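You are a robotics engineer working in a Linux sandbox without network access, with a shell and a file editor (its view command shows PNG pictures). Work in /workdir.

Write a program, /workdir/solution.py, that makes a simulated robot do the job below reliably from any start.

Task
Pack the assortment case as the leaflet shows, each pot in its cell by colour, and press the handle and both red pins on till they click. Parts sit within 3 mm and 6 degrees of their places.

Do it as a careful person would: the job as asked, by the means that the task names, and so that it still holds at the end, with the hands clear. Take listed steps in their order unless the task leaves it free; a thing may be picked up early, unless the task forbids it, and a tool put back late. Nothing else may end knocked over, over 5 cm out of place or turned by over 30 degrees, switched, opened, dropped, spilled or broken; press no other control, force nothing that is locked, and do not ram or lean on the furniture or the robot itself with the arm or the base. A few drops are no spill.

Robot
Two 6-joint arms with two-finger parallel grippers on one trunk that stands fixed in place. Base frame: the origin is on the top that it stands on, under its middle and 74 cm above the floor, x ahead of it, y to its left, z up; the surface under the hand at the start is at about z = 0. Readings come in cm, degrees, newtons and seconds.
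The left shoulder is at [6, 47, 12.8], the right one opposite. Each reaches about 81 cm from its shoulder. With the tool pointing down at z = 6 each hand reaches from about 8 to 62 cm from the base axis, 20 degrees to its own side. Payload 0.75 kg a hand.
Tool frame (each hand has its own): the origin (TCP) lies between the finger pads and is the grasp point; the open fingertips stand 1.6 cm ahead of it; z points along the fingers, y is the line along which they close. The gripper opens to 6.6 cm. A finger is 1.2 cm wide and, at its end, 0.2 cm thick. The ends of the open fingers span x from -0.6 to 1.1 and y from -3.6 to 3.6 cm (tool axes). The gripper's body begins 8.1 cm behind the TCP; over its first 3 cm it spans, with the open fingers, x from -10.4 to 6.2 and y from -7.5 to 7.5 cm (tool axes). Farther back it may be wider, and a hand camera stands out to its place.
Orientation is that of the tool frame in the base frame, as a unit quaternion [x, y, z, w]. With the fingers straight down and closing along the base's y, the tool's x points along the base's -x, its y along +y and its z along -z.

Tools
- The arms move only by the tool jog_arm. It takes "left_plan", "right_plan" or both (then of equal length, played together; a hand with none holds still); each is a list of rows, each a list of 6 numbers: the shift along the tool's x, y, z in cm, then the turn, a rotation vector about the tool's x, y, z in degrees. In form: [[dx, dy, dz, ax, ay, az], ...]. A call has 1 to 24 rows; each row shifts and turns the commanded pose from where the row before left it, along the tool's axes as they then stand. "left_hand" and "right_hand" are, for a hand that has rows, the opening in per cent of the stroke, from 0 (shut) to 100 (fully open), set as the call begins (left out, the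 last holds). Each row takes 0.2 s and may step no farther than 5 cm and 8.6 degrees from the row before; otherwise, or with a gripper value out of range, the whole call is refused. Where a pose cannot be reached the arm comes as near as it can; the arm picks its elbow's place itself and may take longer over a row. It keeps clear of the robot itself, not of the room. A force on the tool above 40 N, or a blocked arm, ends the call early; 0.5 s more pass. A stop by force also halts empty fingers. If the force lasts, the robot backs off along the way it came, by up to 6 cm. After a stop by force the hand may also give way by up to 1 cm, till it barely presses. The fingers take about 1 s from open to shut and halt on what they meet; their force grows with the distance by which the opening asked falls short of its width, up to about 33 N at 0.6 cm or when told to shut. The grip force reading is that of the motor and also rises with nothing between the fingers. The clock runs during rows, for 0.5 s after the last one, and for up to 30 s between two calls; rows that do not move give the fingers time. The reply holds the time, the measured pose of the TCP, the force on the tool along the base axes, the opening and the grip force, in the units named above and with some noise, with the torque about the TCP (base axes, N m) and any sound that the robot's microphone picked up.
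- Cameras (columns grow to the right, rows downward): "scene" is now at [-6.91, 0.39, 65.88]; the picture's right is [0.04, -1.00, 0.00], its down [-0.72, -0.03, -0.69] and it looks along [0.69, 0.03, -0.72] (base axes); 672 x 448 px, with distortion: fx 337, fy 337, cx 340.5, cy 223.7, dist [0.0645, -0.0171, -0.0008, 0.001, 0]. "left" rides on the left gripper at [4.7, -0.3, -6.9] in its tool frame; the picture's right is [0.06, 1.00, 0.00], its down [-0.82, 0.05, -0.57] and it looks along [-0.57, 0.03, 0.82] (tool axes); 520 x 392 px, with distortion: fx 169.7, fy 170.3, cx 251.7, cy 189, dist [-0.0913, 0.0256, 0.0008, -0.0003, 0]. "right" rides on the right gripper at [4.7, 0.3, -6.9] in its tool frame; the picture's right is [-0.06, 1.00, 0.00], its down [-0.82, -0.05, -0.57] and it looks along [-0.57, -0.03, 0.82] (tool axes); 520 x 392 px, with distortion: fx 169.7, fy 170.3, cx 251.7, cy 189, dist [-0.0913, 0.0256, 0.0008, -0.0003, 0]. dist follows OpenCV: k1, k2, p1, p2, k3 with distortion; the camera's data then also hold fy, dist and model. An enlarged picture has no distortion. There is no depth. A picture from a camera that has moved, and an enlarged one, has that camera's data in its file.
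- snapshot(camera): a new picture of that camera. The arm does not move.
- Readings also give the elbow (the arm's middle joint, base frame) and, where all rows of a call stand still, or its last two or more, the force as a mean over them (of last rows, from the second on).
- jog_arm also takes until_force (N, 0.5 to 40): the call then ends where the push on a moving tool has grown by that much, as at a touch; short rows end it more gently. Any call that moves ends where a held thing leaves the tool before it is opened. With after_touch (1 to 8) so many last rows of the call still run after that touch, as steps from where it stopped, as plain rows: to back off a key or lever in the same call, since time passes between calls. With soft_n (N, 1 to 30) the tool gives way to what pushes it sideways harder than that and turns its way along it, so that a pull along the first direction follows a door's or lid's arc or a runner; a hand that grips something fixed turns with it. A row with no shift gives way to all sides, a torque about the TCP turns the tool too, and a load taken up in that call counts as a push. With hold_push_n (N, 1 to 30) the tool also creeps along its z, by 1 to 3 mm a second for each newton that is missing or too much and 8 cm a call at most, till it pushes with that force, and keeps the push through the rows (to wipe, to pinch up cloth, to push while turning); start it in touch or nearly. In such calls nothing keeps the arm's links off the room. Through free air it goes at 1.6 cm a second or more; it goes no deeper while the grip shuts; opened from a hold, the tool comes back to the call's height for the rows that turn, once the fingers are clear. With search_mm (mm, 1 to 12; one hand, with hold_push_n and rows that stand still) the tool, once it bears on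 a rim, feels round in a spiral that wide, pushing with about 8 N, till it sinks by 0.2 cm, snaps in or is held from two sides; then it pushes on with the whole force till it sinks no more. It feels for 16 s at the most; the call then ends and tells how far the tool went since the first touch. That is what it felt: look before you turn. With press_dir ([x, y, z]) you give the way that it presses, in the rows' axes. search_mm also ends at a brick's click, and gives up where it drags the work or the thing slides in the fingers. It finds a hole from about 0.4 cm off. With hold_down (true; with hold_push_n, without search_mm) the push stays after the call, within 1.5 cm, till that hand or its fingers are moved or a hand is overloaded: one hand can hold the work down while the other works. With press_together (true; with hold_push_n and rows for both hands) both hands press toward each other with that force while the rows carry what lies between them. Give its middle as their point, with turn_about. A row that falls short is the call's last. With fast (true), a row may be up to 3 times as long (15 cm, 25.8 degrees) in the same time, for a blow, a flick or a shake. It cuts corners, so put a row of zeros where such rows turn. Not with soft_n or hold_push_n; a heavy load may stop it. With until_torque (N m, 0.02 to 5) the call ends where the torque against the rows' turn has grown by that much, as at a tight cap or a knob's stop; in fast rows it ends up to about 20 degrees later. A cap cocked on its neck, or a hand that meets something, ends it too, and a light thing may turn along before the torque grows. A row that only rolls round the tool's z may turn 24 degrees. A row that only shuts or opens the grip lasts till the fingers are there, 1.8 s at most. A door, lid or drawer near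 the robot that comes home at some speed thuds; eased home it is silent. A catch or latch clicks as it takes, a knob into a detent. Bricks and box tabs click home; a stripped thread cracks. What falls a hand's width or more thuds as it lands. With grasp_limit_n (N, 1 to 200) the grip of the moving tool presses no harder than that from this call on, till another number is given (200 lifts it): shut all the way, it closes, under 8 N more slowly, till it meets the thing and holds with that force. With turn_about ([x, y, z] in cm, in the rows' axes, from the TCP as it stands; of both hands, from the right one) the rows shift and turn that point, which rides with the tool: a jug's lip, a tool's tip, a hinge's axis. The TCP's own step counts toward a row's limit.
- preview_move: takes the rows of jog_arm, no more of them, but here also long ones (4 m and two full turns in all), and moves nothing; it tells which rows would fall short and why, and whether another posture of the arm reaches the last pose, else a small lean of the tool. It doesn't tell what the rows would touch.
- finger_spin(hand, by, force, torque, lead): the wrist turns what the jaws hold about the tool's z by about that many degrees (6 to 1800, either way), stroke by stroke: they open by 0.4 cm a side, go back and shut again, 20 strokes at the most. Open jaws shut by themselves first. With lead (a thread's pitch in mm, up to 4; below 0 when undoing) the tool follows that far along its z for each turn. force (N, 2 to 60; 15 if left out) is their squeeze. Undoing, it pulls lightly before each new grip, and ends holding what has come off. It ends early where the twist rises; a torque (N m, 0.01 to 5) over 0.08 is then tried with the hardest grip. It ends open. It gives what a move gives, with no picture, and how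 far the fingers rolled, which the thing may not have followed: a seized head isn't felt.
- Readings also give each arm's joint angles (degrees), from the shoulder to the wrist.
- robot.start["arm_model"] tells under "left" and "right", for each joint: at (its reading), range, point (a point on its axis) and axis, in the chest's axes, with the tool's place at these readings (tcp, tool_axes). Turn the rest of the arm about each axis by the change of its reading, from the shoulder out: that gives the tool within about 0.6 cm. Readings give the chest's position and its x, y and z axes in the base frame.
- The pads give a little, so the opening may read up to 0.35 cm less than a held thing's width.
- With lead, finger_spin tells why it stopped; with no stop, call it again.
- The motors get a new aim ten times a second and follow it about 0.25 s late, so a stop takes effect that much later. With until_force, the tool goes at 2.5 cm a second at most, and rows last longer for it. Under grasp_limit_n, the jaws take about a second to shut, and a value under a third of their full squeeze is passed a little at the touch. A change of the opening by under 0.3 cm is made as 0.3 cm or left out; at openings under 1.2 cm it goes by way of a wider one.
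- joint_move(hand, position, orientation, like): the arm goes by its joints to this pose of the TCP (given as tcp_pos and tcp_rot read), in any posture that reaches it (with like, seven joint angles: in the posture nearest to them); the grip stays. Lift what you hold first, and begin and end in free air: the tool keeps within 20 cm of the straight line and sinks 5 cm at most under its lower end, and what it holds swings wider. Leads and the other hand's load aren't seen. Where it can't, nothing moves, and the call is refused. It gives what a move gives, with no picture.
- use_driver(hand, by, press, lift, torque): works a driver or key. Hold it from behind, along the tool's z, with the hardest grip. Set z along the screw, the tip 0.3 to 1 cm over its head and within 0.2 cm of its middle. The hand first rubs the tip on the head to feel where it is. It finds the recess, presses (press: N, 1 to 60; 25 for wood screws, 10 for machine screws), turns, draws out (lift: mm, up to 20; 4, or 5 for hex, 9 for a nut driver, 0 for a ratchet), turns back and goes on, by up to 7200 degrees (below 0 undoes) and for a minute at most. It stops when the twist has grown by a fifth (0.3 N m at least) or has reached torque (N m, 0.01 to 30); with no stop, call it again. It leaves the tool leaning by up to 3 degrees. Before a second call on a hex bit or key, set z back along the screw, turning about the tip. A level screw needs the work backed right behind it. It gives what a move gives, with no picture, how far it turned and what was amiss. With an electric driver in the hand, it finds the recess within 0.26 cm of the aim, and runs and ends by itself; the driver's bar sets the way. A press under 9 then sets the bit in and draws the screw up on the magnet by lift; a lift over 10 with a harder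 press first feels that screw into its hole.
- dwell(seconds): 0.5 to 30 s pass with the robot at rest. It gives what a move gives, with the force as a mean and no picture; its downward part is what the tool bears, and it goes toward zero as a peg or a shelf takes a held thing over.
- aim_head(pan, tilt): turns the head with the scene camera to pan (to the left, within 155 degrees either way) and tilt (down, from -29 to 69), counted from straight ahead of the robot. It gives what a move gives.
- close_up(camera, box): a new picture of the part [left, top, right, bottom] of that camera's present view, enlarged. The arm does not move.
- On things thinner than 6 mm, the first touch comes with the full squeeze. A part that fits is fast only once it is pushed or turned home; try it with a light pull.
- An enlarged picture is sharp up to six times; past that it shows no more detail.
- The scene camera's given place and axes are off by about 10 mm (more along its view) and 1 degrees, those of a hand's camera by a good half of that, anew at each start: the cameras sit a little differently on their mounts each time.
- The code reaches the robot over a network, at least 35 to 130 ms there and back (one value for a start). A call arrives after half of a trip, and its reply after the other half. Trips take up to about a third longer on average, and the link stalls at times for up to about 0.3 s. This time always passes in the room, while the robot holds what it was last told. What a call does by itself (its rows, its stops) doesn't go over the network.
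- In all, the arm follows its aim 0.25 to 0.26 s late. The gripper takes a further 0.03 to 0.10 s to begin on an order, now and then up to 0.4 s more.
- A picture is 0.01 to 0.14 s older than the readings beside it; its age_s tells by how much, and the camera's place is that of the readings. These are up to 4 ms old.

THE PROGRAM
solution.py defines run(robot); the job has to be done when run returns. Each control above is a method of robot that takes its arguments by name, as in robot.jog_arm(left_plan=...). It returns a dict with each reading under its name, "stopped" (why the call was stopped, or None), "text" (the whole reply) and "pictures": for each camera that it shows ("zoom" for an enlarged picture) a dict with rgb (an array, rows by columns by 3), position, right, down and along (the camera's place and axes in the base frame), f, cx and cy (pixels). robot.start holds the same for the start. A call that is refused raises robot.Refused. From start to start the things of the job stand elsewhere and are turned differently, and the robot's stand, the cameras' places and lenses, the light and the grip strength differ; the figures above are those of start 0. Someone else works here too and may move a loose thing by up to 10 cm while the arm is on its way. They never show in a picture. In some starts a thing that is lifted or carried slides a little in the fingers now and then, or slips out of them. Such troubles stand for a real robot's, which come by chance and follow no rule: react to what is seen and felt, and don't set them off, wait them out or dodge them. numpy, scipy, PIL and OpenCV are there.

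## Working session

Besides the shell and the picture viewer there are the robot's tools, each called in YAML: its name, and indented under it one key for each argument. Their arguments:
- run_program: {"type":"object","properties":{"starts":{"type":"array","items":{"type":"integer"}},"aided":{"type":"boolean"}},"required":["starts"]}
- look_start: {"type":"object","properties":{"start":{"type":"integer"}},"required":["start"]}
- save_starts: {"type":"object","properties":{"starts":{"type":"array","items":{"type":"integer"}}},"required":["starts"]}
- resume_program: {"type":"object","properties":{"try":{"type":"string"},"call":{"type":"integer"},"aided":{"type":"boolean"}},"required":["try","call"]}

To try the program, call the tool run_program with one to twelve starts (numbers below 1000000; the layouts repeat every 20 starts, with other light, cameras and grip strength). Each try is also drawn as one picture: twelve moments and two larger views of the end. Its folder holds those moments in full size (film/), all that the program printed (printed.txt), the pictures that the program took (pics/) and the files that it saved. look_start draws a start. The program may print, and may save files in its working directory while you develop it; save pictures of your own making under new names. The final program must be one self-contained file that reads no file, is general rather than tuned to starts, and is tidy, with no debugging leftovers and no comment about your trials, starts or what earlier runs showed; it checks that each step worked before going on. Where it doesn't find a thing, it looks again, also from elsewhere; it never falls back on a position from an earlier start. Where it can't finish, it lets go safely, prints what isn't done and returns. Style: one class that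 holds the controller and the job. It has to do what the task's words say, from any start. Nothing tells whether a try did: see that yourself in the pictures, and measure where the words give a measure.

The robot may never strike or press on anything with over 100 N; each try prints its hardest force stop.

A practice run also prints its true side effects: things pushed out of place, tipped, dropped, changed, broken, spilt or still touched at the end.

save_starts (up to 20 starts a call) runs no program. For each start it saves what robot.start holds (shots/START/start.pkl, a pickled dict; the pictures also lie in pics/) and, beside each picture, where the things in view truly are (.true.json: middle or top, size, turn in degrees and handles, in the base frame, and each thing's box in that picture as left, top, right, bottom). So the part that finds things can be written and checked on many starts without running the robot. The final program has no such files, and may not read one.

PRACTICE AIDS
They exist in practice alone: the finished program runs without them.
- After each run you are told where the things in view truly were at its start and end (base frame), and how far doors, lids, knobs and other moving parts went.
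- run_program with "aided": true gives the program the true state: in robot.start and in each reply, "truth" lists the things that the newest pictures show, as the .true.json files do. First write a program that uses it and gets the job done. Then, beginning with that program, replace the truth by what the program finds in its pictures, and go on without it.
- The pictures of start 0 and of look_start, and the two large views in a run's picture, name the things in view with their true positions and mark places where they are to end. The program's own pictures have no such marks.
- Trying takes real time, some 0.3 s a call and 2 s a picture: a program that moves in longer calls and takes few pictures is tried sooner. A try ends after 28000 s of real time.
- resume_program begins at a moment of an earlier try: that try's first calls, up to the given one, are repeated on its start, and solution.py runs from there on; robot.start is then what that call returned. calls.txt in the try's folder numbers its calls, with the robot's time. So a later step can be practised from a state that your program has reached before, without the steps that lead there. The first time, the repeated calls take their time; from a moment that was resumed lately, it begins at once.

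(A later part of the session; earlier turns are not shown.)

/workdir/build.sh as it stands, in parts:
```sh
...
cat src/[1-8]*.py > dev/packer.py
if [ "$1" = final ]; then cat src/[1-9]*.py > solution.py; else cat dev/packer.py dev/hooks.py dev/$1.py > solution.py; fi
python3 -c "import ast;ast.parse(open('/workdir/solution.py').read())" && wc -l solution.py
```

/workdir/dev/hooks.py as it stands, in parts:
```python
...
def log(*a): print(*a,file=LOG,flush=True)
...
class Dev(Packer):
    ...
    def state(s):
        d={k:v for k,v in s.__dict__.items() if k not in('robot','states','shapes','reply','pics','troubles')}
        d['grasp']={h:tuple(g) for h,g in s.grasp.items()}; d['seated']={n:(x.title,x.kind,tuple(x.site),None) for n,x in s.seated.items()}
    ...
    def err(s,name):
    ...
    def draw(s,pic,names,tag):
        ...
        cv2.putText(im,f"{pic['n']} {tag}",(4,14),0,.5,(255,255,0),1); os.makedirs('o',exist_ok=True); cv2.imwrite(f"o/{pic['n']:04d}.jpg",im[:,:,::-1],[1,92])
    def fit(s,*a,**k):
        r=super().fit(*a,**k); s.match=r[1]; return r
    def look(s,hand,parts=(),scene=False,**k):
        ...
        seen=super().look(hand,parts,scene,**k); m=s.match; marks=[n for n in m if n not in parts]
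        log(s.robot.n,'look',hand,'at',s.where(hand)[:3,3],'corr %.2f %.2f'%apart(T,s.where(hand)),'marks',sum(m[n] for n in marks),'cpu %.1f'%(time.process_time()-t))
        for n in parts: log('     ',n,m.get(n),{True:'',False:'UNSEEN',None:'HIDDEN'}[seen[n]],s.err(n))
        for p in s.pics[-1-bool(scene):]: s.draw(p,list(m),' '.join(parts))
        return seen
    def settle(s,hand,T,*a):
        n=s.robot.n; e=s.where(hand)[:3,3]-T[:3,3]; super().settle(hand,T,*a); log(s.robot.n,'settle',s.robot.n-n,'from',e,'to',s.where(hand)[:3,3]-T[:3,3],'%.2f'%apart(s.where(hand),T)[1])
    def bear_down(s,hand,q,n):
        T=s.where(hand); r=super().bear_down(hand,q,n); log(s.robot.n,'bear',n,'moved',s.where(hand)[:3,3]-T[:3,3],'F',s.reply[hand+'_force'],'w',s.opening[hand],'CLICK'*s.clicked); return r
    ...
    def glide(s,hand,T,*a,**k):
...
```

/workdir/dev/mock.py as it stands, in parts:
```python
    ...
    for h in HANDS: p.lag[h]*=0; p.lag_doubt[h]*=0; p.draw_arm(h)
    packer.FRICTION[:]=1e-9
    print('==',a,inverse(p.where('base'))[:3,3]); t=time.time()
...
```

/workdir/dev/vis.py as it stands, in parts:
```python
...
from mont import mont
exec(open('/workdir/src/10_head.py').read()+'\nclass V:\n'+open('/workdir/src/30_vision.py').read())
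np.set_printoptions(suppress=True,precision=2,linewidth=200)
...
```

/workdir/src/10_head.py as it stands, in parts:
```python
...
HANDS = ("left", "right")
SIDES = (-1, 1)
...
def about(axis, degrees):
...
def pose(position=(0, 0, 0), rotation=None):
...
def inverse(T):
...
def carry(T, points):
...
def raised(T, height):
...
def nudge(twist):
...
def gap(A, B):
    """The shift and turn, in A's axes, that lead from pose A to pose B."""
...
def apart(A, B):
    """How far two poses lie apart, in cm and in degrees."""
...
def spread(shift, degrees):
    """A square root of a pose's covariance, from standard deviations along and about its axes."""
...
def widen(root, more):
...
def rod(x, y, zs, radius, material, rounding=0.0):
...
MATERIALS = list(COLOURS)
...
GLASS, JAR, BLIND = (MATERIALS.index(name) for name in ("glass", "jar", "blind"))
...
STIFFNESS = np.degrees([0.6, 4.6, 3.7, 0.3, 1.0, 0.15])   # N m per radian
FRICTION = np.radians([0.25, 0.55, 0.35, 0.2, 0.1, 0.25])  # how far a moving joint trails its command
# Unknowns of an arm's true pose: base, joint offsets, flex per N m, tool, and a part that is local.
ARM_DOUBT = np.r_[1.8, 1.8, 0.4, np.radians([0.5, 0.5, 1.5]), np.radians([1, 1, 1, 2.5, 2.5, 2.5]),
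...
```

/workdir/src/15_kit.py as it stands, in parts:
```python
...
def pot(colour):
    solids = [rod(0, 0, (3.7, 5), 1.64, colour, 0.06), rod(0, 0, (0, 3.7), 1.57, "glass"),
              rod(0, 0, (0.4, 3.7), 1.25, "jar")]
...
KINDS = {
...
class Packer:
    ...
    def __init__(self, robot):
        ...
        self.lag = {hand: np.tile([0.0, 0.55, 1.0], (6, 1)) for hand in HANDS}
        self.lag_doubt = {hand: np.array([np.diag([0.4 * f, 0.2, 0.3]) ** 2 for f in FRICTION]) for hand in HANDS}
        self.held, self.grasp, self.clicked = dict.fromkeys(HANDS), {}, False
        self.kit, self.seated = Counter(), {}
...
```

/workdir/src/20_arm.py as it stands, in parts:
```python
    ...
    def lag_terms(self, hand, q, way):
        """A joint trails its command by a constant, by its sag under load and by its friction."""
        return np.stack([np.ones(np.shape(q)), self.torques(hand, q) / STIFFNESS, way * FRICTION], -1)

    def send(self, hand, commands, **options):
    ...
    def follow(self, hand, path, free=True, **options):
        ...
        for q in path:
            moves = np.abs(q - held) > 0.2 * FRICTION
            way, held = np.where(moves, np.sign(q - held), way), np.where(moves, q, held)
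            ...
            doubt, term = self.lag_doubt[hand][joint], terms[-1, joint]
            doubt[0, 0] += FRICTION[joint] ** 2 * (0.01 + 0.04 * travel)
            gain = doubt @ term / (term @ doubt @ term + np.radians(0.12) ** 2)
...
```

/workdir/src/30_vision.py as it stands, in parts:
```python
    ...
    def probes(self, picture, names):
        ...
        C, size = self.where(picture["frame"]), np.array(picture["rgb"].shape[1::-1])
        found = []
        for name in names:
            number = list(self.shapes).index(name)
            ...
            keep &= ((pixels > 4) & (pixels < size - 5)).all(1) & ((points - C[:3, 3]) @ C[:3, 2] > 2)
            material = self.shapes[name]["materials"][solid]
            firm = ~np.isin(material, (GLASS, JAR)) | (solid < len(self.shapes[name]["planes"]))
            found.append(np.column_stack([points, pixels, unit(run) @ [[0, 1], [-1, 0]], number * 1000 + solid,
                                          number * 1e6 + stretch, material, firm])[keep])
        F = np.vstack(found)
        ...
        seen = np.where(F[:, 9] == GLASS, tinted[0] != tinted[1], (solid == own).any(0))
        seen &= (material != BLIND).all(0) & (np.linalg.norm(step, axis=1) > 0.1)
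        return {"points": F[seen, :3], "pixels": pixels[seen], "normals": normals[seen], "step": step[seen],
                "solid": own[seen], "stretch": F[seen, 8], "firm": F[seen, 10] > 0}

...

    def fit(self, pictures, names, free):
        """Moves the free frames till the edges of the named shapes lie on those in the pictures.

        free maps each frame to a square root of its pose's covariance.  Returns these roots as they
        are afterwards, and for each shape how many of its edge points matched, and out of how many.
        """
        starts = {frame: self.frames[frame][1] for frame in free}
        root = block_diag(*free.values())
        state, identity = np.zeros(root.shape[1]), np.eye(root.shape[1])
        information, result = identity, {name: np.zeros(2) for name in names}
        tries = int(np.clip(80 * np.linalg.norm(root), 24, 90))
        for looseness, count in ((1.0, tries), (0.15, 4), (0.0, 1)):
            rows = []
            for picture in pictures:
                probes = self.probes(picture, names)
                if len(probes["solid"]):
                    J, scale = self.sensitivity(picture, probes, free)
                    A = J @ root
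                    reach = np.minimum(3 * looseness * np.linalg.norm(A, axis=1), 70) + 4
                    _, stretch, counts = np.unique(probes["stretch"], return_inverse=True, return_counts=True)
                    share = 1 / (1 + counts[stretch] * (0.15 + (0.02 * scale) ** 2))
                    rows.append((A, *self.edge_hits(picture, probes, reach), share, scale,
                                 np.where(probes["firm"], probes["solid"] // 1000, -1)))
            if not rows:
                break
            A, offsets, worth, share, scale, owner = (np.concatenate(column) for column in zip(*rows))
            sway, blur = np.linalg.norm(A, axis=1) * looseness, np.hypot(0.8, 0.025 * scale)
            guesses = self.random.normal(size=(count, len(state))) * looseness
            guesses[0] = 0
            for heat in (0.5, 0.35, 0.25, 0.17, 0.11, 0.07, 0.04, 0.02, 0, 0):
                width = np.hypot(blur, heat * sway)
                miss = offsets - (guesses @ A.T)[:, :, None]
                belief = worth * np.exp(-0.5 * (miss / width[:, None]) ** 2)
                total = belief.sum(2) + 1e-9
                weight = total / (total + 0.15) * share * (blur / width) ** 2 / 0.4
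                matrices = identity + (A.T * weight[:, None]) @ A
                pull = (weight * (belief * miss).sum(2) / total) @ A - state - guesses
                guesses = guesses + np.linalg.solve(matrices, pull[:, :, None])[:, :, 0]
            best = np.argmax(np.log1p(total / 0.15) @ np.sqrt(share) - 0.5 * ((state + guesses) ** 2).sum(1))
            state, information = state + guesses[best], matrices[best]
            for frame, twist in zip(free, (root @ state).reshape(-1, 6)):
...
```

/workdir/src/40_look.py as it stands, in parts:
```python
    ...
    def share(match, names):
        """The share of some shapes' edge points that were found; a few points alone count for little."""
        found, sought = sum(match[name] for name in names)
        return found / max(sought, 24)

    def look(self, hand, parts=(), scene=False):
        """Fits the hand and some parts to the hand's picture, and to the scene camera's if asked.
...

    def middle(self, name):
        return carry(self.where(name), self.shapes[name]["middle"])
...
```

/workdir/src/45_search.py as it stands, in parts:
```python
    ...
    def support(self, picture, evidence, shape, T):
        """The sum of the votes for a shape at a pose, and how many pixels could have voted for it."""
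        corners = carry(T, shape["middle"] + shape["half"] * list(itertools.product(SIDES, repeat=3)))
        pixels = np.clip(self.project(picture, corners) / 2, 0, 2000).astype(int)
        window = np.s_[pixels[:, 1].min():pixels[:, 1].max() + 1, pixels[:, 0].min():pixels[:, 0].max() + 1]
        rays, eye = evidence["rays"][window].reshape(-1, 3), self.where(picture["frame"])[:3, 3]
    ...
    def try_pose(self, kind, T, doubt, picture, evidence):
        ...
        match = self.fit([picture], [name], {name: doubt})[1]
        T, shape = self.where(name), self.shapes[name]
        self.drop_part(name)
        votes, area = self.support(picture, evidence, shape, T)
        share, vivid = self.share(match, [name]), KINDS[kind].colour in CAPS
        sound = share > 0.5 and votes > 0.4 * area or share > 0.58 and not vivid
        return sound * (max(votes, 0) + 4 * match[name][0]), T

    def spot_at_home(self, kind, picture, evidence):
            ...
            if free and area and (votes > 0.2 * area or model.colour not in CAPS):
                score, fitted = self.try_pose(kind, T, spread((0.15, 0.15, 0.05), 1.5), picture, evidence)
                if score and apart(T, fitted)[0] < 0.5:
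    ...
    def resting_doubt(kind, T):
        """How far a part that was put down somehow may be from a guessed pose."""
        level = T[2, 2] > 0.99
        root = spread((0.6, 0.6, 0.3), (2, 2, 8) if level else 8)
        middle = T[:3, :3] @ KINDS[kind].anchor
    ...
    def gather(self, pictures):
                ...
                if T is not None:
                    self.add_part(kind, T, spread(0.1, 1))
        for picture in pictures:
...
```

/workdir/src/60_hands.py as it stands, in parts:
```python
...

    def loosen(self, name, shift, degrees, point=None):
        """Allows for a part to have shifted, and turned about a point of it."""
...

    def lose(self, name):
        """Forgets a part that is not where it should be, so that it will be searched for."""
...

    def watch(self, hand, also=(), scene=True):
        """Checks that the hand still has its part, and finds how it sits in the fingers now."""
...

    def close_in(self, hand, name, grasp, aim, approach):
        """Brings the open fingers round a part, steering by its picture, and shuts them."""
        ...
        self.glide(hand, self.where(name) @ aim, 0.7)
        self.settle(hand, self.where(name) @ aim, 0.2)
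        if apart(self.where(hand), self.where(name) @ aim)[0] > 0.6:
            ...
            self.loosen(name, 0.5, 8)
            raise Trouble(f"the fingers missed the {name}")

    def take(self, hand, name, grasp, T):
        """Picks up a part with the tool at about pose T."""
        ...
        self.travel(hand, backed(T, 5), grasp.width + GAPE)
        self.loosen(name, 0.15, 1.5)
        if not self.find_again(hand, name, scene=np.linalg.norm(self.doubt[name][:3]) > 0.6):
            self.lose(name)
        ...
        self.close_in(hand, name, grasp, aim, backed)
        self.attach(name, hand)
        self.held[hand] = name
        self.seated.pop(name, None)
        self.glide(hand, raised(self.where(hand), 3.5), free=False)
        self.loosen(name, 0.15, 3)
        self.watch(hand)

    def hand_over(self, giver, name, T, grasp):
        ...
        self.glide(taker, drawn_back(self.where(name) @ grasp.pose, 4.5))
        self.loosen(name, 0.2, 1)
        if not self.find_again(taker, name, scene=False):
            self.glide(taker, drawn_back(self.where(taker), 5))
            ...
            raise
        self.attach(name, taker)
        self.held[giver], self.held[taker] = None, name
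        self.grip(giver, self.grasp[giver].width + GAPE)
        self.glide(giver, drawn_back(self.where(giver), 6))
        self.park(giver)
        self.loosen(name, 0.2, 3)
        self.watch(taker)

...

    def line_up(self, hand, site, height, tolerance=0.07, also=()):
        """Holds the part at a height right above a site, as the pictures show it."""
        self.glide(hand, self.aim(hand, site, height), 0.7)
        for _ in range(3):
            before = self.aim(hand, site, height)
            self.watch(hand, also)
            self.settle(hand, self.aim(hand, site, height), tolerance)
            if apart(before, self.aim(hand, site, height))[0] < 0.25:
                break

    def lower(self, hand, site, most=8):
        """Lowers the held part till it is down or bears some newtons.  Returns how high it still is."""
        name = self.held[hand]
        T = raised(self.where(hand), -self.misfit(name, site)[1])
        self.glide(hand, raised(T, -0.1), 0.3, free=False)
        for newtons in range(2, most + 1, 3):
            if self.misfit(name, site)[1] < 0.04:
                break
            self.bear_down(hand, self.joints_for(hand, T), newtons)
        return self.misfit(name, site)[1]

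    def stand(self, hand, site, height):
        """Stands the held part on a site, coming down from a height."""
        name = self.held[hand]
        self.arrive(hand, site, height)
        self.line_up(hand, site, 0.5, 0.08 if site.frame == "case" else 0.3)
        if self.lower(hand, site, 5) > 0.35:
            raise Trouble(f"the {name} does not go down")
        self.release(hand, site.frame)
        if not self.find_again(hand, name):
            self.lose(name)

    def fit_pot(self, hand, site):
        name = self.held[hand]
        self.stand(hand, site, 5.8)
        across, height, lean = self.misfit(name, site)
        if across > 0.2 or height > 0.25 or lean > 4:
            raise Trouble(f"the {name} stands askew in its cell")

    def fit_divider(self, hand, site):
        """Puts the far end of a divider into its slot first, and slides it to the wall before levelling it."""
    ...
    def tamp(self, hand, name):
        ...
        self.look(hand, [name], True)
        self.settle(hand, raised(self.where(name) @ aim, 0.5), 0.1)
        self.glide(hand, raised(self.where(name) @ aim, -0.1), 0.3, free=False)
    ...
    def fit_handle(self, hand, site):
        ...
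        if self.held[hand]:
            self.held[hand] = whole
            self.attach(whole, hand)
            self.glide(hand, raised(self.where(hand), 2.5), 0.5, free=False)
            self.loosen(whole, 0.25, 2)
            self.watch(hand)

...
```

```bash
cd /workdir; python3 - <<'E'
def sub(f,a,b):
    s=open(f).read(); assert s.count(a)==1,(f,a,s.count(a)); open(f,'w').write(s.replace(a,b))
def between(f,a,b,new):
    s=open(f).read(); i=s.index(a); j=s.index(b,i) if b else len(s); open(f,'w').write(s[:i]+new+s[j:])
# ---- kit
f='src/15_kit.py'
sub(f,'rod(0, 0, (3.7, 5), 1.64, colour, 0.06)','rod(0, 0, (3.7, 5), 1.63, colour, 0.08)')
sub(f,'self.held, self.grasp, self.clicked = dict.fromkeys(HANDS), {}, False','self.held, self.grasp, self.as_taken, self.clicked = dict.fromkeys(HANDS), {}, {}, False')
# ---- arm
f='src/20_arm.py'
sub(f,'''        return np.stack([np.ones(np.shape(q)), self.torques(hand, q) / STIFFNESS, way * FRICTION], -1)
''','''        load = self.torques(hand, q)
        return np.stack([np.ones(np.shape(q)), load / STIFFNESS, way * (FRICTION + GEAR_LOSS * np.abs(load))], -1)
''')
sub('src/10_head.py','''FRICTION = np.radians([0.25, 0.55, 0.35, 0.2, 0.1, 0.25])  # how far a moving joint trails its command
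''','''FRICTION = np.radians([0.28, 0.2, 0.42, 0.12, 0.12, 0.27])  # how far a moving joint trails its command,
GEAR_LOSS = np.radians([0, 0.06, 0, 0, 0, 0])              # and how much farther for each N m of load
''')
sub(f,"moves = np.abs(q - held) > 0.2 * FRICTION","moves = np.abs(q - held) > DEAD_BAND")
sub(f,"doubt[0, 0] += FRICTION[joint] ** 2 * (0.01 + 0.04 * travel)","doubt[0, 0] += DEAD_BAND[joint] ** 2 * (0.25 + travel)")
sub('src/10_head.py',"# Unknowns of an arm's","DEAD_BAND = np.radians([0.05, 0.11, 0.08, 0.04, 0.03, 0.05])\n# Unknowns of an arm's")
sub('src/15_kit.py',"np.diag([0.4 * f, 0.2, 0.3]) ** 2 for f in FRICTION","np.diag([2 * band, 0.2, 0.25]) ** 2 for band in DEAD_BAND")
between(f,'    def settle(','    def bear_down(','''    def settle(self, hand, T, points, tolerance):
        """Brings some points of the tool to within a tolerance of their places, across; the last bit by the wrist."""
        def error(here):
            shifts = carry(T, points) - carry(here, points)
            return np.r_[shifts[:, :2].ravel(), 0.2 * shifts[:, 2].mean(), 2 * gap(here, T)[3:]]

        for _ in range(5):
            now, goal = error(self.where(hand)), self.joints_for(hand, T)
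            across = np.hypot(*now[:-4].reshape(-1, 2).T).max()
            near = abs(now[-4]) < 0.2 * 0.3 and np.linalg.norm(now[-3:]) < 2 * np.radians(1.5)
            if near and across < tolerance:
                return
            if near and across < 0.3:
                wrist = np.eye(6)[3:]
                slopes = [(now - error(self.true_chain(hand, self.q[hand] + 1e-4 * e)[2])) / 1e-4 for e in wrist]
                goal = self.q[hand] + np.linalg.lstsq(np.transpose(slopes), now, None)[0] @ wrist
            self.follow(hand, [goal])
            tolerance *= 1.15

''')
# ---- vision
f='src/30_vision.py'
sub(f,'''            material = self.shapes[name]["materials"][solid]
            firm = ~np.isin(material, (GLASS, JAR)) | (solid < len(self.shapes[name]["planes"]))
''','''            material = self.shapes[name]["materials"][solid]
            keep &= material != JAR
            firm = (material != GLASS) | (solid < len(self.shapes[name]["planes"]))
''')
sub(f,'''        seen &= (material != BLIND).all(0) & (np.linalg.norm(step, axis=1) > 0.1)
''','''        vivid = np.isin(F[:, 9], [MATERIALS.index(colour) for colour in CAPS])
        seen &= (material != BLIND).all(0) & (np.linalg.norm(step, axis=1) > 0.1) & ~(vivid & (material[0] == material[1]))
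''')
sub(f,'"firm": F[seen, 10] > 0}','"firm": F[seen, 10] > 0, "play": 0.028 + 0.014 * vivid[seen]}')
between(f,'    def fit(',None,'''    def fit(self, pictures, names, free):
        """Moves the free frames till the edges of the named shapes lie on those in the pictures.

        free maps each frame to a square root of its pose's covariance.  Returns these roots as they
        are afterwards, and for each shape how many of its edge points matched, out of how many, and a score.
        """
        starts = {frame: self.frames[frame][1] for frame in free}
        root = block_diag(*free.values())
        state, identity = np.zeros(root.shape[1]), np.eye(root.shape[1])
        information, result = identity, {name: np.zeros(3) for name in names}
        tries = int(np.clip(80 * np.linalg.norm(root), 24, 90))
        for looseness, count in ((1.0, tries), (0.15, 4), (0.0, 1)):
            rows = []
            for picture in pictures:
                probes = self.probes(picture, [name for name in names if name != picture.get("skip")])
                if len(probes["solid"]):
                    J, scale = self.sensitivity(picture, probes, free)
                    A, blur = J @ root, np.hypot(0.8, probes["play"] * scale)
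                    reach = np.minimum(3 * looseness * np.linalg.norm(A, axis=1), 70) + 2 + 2 * blur
                    _, stretch, counts = np.unique(probes["stretch"], return_inverse=True, return_counts=True)
                    share = 1 / (1 + counts[stretch] * (0.15 + (0.02 * scale) ** 2))
                    rows.append((A, *self.edge_hits(picture, probes, reach), share, blur,
                                 np.where(probes["firm"], probes["solid"] // 1000, -1)))
            if not rows:
                break
            A, offsets, worth, share, blur, owner = (np.concatenate(column) for column in zip(*rows))
            sway = np.linalg.norm(A, axis=1) * looseness
            guesses = self.random.normal(size=(count, len(state))) * looseness
            guesses[0] = 0
            for heat in (0.5, 0.35, 0.25, 0.17, 0.11, 0.07, 0.04, 0.02, 0, 0):
                width = np.hypot(blur, heat * sway)
                miss = offsets - (guesses @ A.T)[:, :, None]
                belief = worth * np.exp(-0.5 * (miss / width[:, None]) ** 2)
                total = belief.sum(2) + 1e-9
                weight = total / (total + 0.15) * share * (blur / width) ** 2 / 0.4
                matrices = identity + (A.T * weight[:, None]) @ A
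                pull = (weight * (belief * miss).sum(2) / total) @ A - state - guesses
                guesses = guesses + np.linalg.solve(matrices, pull[:, :, None])[:, :, 0]
            scores = (np.log1p(total / 0.15) - 0.7) * np.sqrt(share)
            best = np.argmax(scores.sum(1) - 0.5 * ((state + guesses) ** 2).sum(1))
            state, information = state + guesses[best], matrices[best]
            for frame, twist in zip(free, (root @ state).reshape(-1, 6)):
                self.frames[frame] = (self.frames[frame][0], starts[frame] @ nudge(twist))
            for name in names:
                own = owner == list(self.shapes).index(name)
                result[name] = np.array([(total[best, own] > 0.2).sum(), own.sum(), scores[best, own].sum()])
        after = root @ np.linalg.cholesky(np.linalg.inv(information))
        roots = {frame: np.linalg.qr(after[6 * k:6 * k + 6].T, "r").T for k, frame in enumerate(free)}
        return roots, result
''')
sub(f,"        found = []\n        for name in names:","        found = [np.zeros((0, 11))]\n        for name in names:")
# ---- look
f='src/40_look.py'
sub(f,"found, sought = sum(match[name] for name in names)","found, sought, _ = sum(match[name] for name in names)")
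between(f,'    def look(','    def middle(','''    def views(self, hand, name, scene):
        """The hand's picture, an enlarged one of a part if that shows more, and the scene camera's if asked."""
        pictures = [self.picture(hand)]
        self.q[hand] = self.solve(hand, pictures[0]["read"] @ inverse(self.mount[hand]))
        self.draw_arm(hand)
        if name:
            f, centre, size = self.lenses[hand]
            pixels = np.clip(self.project(pictures[0], self.corners(self.shapes[name], self.where(name))), 0, size)
            middle, span = (pixels.max(0) + pixels.min(0)) / 2, ((np.ptp(pixels, axis=0) + 30) / size).max()
            if span < 0.72:
                point = carry(self.where(f"{hand} camera"), np.r_[middle - centre, f])
                pictures[0]["skip"] = name
                pictures.append(self.picture(hand, point, max(span, 0.36) * size[0]))
        if scene:
            self.place("scene view", pose(), "scene camera")
            picture = self.picture("scene", self.middle(name), 2 * self.shapes[name]["radius"] + 12)
            pictures.append(dict(picture, frame="scene view"))
        return pictures

    def look(self, hand, parts=(), scene=False):
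        """Fits the hand and some parts to new pictures.

        Tells for each part whether it was seen, or None if it is hidden.  Unseen parts keep their poses.
        """
        pictures = self.pictures = self.views(hand, parts[0] if parts else None, scene)
        verdicts = dict.fromkeys(parts)
        parts = [name for name in parts if sum(self.probes(picture, [name])["firm"].sum() for picture in pictures) > 24]
        slopes, before = self.expect(hand)
        names = [name for name in self.landmarks() if name not in verdicts] + parts
        fixed = [name for name in names if name != self.held[hand]]
        frames, start = dict(self.frames), self.where(hand)
        for slack in (1, 9):
            free = {hand: np.linalg.cholesky(before * slack), "case": self.doubt["case"]}
            free.update({name: self.doubt[name] for name in parts})
            free.update({"scene view": spread(0.01, 0.05)} if scene else {})
            roots, match = self.fit(pictures, names, free)
            self.steady[hand] = self.share(match, fixed) > 0.4
            if self.steady[hand]:
                self.error_doubt[hand] *= slack
                self.learn(hand, slopes, before * slack, roots[hand] @ roots[hand].T, gap(start, self.where(hand)))
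                break
            self.frames = dict(frames)
        else:
            self.error_doubt[hand][24:, 24:] += np.diag(ARM_DOUBT[24:] ** 2)
            roots, match = self.fit(pictures, parts, {name: self.doubt[name] for name in parts}) if parts else ({}, {})
        for name in parts:
            verdicts[name] = bool(self.share(match, [name]) > 0.45)
            if verdicts[name]:
                self.doubt[name] = widen(roots[name], spread(0.02, 0.2))
            else:
                self.frames[name] = frames[name]
        return verdicts

    def reconsider(self, name, poses, doubt):
        """Fits a part to the last pictures from other poses.  Moves it, and returns True, if one is clearly better."""
        parent, present = self.frames[name]
        match = self.fit(self.pictures, [name], {name: spread(0.01, 0.1)})[1]
        best = 1.15 * max(match[name][2], 0) + 6, present, self.doubt[name]
        for T in poses:
            self.place(name, T, parent)
            roots, match = self.fit(self.pictures, [name], {name: doubt})
            if match[name][2] > best[0] and self.share(match, [name]) > 0.55:
                best = match[name][2], self.frames[name][1], widen(roots[name], spread(0.05, 0.7))
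        self.frames[name], self.doubt[name] = (parent, best[1]), best[2]
        return best[1] is not present

    def leeway(self, name, shift, degrees, axes=None):
        """The doubt in a part's pose from shifts along some axes and turns about them; the kit's if none are given."""
        D = inverse(self.where(name)) @ (pose(self.middle(name)) if axes is None else axes)
        R = D[:3, :3]
        return np.block([[R, np.cross(np.eye(3), D[:3, 3]) @ R], [np.zeros((3, 3)), R]]) @ spread(shift, degrees)

    @staticmethod
    def corners(shape, T):
        return carry(T, shape["middle"] + shape["half"] * list(itertools.product(SIDES, repeat=3)))

''')
f='src/45_search.py'
sub(f,'''        corners = carry(T, shape["middle"] + shape["half"] * list(itertools.product(SIDES, repeat=3)))
        pixels = np.clip(self.project(picture, corners) / 2, 0, 2000).astype(int)
''','''        pixels = np.clip(self.project(picture, self.corners(shape, T)) / 2, 0, 2000).astype(int)
''')
sub(f,'''        T, shape = self.where(name), self.shapes[name]
        self.drop_part(name)
''','''        strayed = np.linalg.norm(np.linalg.solve(doubt, gap(T, self.where(name))))
        T, shape = self.where(name), self.shapes[name]
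        self.drop_part(name)
''')
sub(f,"return sound * (max(votes, 0) + 4 * match[name][0]), T","return sound * (strayed < 5) * (max(votes, 0) + 4 * match[name][0]) * np.exp(-strayed ** 2 / 60), T")
sub(f,"root = spread((0.6, 0.6, 0.3), (2, 2, 8) if level else 8)","root = spread((0.6, 0.6, 0.3), (0.7, 0.7, 8) if level else 8)")
sub(f,"level = T[2, 2] > 0.99","level = abs(T[2, 2]) > 0.99")
sub(f,"self.add_part(kind, T, spread(0.1, 1))","self.add_part(kind, T, spread((0.1, 0.1, 0.02), 0.7))")
sub(f,"spread((0.15, 0.15, 0.05), 1.5)","spread((0.15, 0.15, 0.02), (0.3, 1.5 if 'divider' in kind else 0.3, 1.5))")
# ---- hands
f='src/60_hands.py'
between(f,'    def loosen(','    def lose(','''    def loosen(self, name, shift, degrees):
        """Allows for a part to have shifted and turned."""
        self.doubt[name] = widen(self.doubt[name], self.leeway(name, shift, degrees))

    def find_again(self, hand, name, also=(), scene=True):
        """Looks at a part, with a wider search if need be.  Returns False if it is clearly not there."""
        seen = self.look(hand, [name, *also], scene)[name]
        if seen is False and not scene:
            return self.find_again(hand, name, also)
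        return seen is not False or self.reconsider(name, [self.frames[name][1]], self.leeway(name, 0.6, 9))

''')
between(f,'    def watch(','    def close_in(','''    def hold(self, hand, name, aim):
        """Notes that the fingers have shut on a part, which they set square and midway between them."""
        shut = self.where(hand) @ pose(PAD)
        twist = gap(self.where(name) @ aim @ pose(PAD), shut) * (1, 0, 1, 0, 1, 0)
        self.place(name, pose(PAD) @ inverse(nudge(twist)) @ pose(-PAD) @ inverse(aim), hand)
        self.as_taken[hand] = self.frames[name][1], self.leeway(name, (0.08, 0.05, 0.08), (1, 0.8, 1), shut)
        self.held = {other: name if other == hand else None for other in HANDS}
        self.seated.pop(name, None)

    def watch(self, hand, also=(), scene=True):
        """Checks that the hand still has its part, and finds how it sits in the fingers now."""
        name, (before, doubt) = self.held[hand], self.as_taken[hand]
        if self.opening[hand] <= 0.06:
            self.lose(name)
        self.frames[name], self.doubt[name] = (hand, before), doubt
        seen = self.look(hand, [name, *also], scene)[name]
        swings = [pose(PAD, about(Y, angle)) @ pose(-PAD) @ before for angle in (0, 20, -20, 45, -45, 75, -75)]
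        slide = self.leeway(name, (0.5, 0.05, 0.5), (1.5, 7, 1.5), self.where(hand) @ pose(PAD))
        if self.reconsider(name, swings if seen is False else swings[:1], slide):
            self.as_taken[hand] = self.frames[name][1], self.doubt[name]
        elif seen is False:
            self.lose(name)

''')
sub(f,"self.settle(hand, self.where(name) @ aim, 0.2)","self.settle(hand, self.where(name) @ aim, [PAD], 0.2)")
sub(f,'''            raise Trouble(f"the fingers missed the {name}")
''','''            raise Trouble(f"the fingers missed the {name}")
        self.hold(hand, name, aim)
''')
sub(f,"        self.loosen(name, 0.15, 1.5)\n","        self.loosen(name, (0.15, 0.15, 0.01), (0.2, 0.2, 1.5))\n")
sub(f,'''        self.attach(name, hand)
        self.held[hand] = name
        self.seated.pop(name, None)
        self.glide(hand, raised(self.where(hand), 3.5), free=False)
        self.loosen(name, 0.15, 3)
''','''        self.glide(hand, raised(self.where(hand), 3.5), free=False)
''')
sub(f,'''        self.attach(name, taker)
        self.held[giver], self.held[taker] = None, name
''','')
sub(f,'''        self.loosen(name, 0.2, 3)
        self.watch(taker)''','''        self.watch(taker)''')
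sub(f,"        self.loosen(name, 0.2, 1)\n","        self.loosen(name, 0.08, 0.5)\n")
between(f,'    def line_up(','    def fit_divider(','''    def line_up(self, hand, site, height, tolerance=0.07, also=()):
        """Holds the part at a height right above a site, as the pictures show it."""
        name = self.held[hand]
        reach = self.shapes[name]["half"][1] * (KINDS[self.parts[name]].turns == 2)
        self.glide(hand, self.aim(hand, site, height), 0.7)
        for _ in range(3):
            before = self.aim(hand, site, height)
            self.watch(hand, also)
            feet = carry(self.frames[name][1], np.outer(SIDES, reach * Y))
            self.settle(hand, self.aim(hand, site, height), feet, tolerance)
            if apart(before, self.aim(hand, site, height))[0] < 0.25:
                break

    def lower(self, hand, site, most=8, enough=0.04):
        """Lowers the held part till it is down or bears some newtons.  Returns how high it still is."""
        name = self.held[hand]
        T = raised(self.where(hand), -self.misfit(name, site)[1])
        self.glide(hand, raised(T, enough - 0.14), 0.3, free=False)
        for newtons in range(2, most + 1, 3):
            if self.misfit(name, site)[1] < enough:
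                break
            self.bear_down(hand, self.joints_for(hand, T), newtons)
        return self.misfit(name, site)[1]

    def stand(self, hand, site, height):
        """Stands the held part on a site, coming down from a height."""
        name = self.held[hand]
        self.arrive(hand, site, height)
        self.line_up(hand, site, 0.8, 0.08 if site.frame == "case" else 0.3)
        if self.lower(hand, site, 5, 0.17) > 0.35:
            raise Trouble(f"the {name} does not go down")
        self.release(hand, site.frame)
        self.place(name, pose(np.r_[self.frames[name][1][:2, 3], site.pose[2, 3]], site.pose[:3, :3]), site.frame)
        self.doubt[name] = self.leeway(name, (0.25, 0.25, 0.02), (0.2, 0.2, 3))
        if not self.find_again(hand, name):
            self.lose(name)

    def fit_pot(self, hand, site):
        name = self.held[hand]
        self.stand(hand, site, 5.8)
        across, height, lean = self.misfit(name, site)
        if across > 0.2 or height > 0.25 or lean > 4:
            raise Trouble(f"the {name} stands askew in its cell")

''')
sub(f,"self.settle(hand, raised(self.where(name) @ aim, 0.5), 0.1)","self.settle(hand, raised(self.where(name) @ aim, 0.8), [PAD + 0.7 * Z], 0.1)")
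sub(f,'''            self.held[hand] = whole
            self.attach(whole, hand)
            self.glide(hand, raised(self.where(hand), 2.5), 0.5, free=False)
            self.loosen(whole, 0.25, 2)
''','''            self.held[hand] = whole
            self.place(whole, self.as_taken[hand][0] @ pose(-3.6 * Z), hand)
            self.as_taken[hand] = self.frames[whole][1], self.leeway(whole, 0.15, 1.5, self.where(hand) @ pose(PAD))
            self.glide(hand, raised(self.where(hand), 2.5), 0.5, free=False)
''')
# ---- hooks
f='dev/hooks.py'
sub(f,"'pics','troubles')","'pics','troubles','pictures')")
sub(f,"for p in s.pics[-1-bool(scene):]: s.draw(p,list(m),' '.join(parts))","for p in s.pictures: s.draw(p,[n for n in m if n!=p.get('skip')],' '.join(parts))")
sub(f,"sum(m[n] for n in marks)","np.round(sum(m[n] for n in marks))")
sub(f,"log('     ',n,m.get(n),","log('     ',n,np.round(m.get(n,0)),")
sub(f,"    def settle(s,hand,T,*a):\n        n=s.robot.n; e=s.where(hand)[:3,3]-T[:3,3]; super().settle(hand,T,*a); log(s.robot.n,'settle',s.robot.n-n,'from',e,'to',s.where(hand)[:3,3]-T[:3,3],",
"""    def reconsider(s,name,poses,doubt):
        sc=[]; f=s.fit; T=s.where(name)
        def g(*a):
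            r=f(*a); sc.append((round(r[1][name][2]),)+tuple(np.round(apart(T,s.where(name)),2))); return r
        s.fit=g; r=super().reconsider(name,poses,doubt); del s.fit
        log('      recon',sc[0][0],' '.join('%d(%.2f,%.0f)'%x for x in sc[1:]),'MOVED '+s.err(name) if r else ''); return r
    def settle(s,hand,T,P,*a):
        n=s.robot.n; E=lambda:(carry(s.where(hand),P)-carry(T,P)).mean(0); e=E(); super().settle(hand,T,P,*a); log(s.robot.n,'settle',s.robot.n-n,'from',e,'to',E(),""")
f='dev/mock.py'
sub(f,"    def bear_down","    def reconsider(s,*a): return False\n    def bear_down")
sub(f,"packer.FRICTION[:]=1e-9","packer.FRICTION[:]=1e-9; packer.GEAR_LOSS[:]=0")
E
./build.sh e3; python3 dev/mock.py 1 2>&1 | tail -4; python3 /tmp/s.py 1 2 3 5 7 8 9 14 | cut -c1-120
```

```text
1860 solution.py
   red pot 2 4.3 right pick - meet 39 51 cpu 0.9
   handle 1 5.7 left pick 3 meet 43 48 cpu 0.2
FAILED the handle ['<module>', 'install', 'fetch', 'route', 'route']
   rows 1682 pics 133 t 6
1
   missing [] t 2.5
   handle 1 [-4.6  32.55  1.67] err [ 0.    0.05 -0.03] tilt 87/90
   red pot 2 [ 23.11 -34.78   1.46] err [ 0.31 -0.08 -0.14] tilt 90/88
2
   missing [] t 3.5
   handle 1 [-9.32 29.02  1.81] err [-0.02  0.02  0.01] tilt 180/180
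   red pot 1 [  1.57 -40.52   1.58] err [ 0.27 -0.32 -0.42] tilt 81/78
   red pot 2 [ 14.91 -39.88   1.48] err [ 0.11 -0.18 -0.12] tilt 90/88
3
   missing [] t 4.3
   handle 1 [-8.77 18.85  1.18] err [ 0.13  0.15 -0.22] tilt 81/82
   blue pot 2 [  7.48 -36.12   3.01] err [ 0.28 -0.22 -0.39] tilt 1/0
5
   missing [] t 3.3
   handle 1 [-7.67 19.79  1.45] err [ 0.03  0.09 -0.05] tilt 117/118
   green pot 2 [ 18.45 -27.54   3.04] err [ 0.35 -0.14 -0.36] tilt 0/0
7
   missing [] t 2.2
   handle 1 [-7.69 25.1   1.63] err [ 0.01  0.   -0.07] tilt 87/90
   red pot 2 [ 12.4  -40.83   1.62] err [ 0.5  -0.43 -0.38] tilt 78/78
8
   missing [] t 8.0
   handle 1 [-3.99 27.12  1.68] err [ 0.01  0.02 -0.02] tilt 88/90
   red pot 2 [ 10.06 -39.72   1.45] err [ 0.26 -0.22 -0.15] tilt 88/88
9
   missing [] t 4.0
   handle 1 [-4.8  28.37  1.67] err [ 0.1   0.07 -0.03] tilt 86/90
   red pot 2 [  4.11 -40.58   1.57] err [ 0.31 -0.28 -0.43] tilt 80/78
   blue pot 2 [ 11.29 -39.65   1.46] err [ 0.19 -0.15 -0.14] tilt 90/88
14
   missing [] t 2.9
   handle 1 [-2.44 31.21  1.68] err [ 0.06  0.11 -0.02] tilt 88/90
   red pot 2 [  9.84 -38.74   1.58] err [ 0.24 -0.14 -0.02] tilt 92/88
   green pot 2 [ 23.58 -23.74   1.45] err [ 0.18 -0.14 -0.15] tilt 89/88
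```

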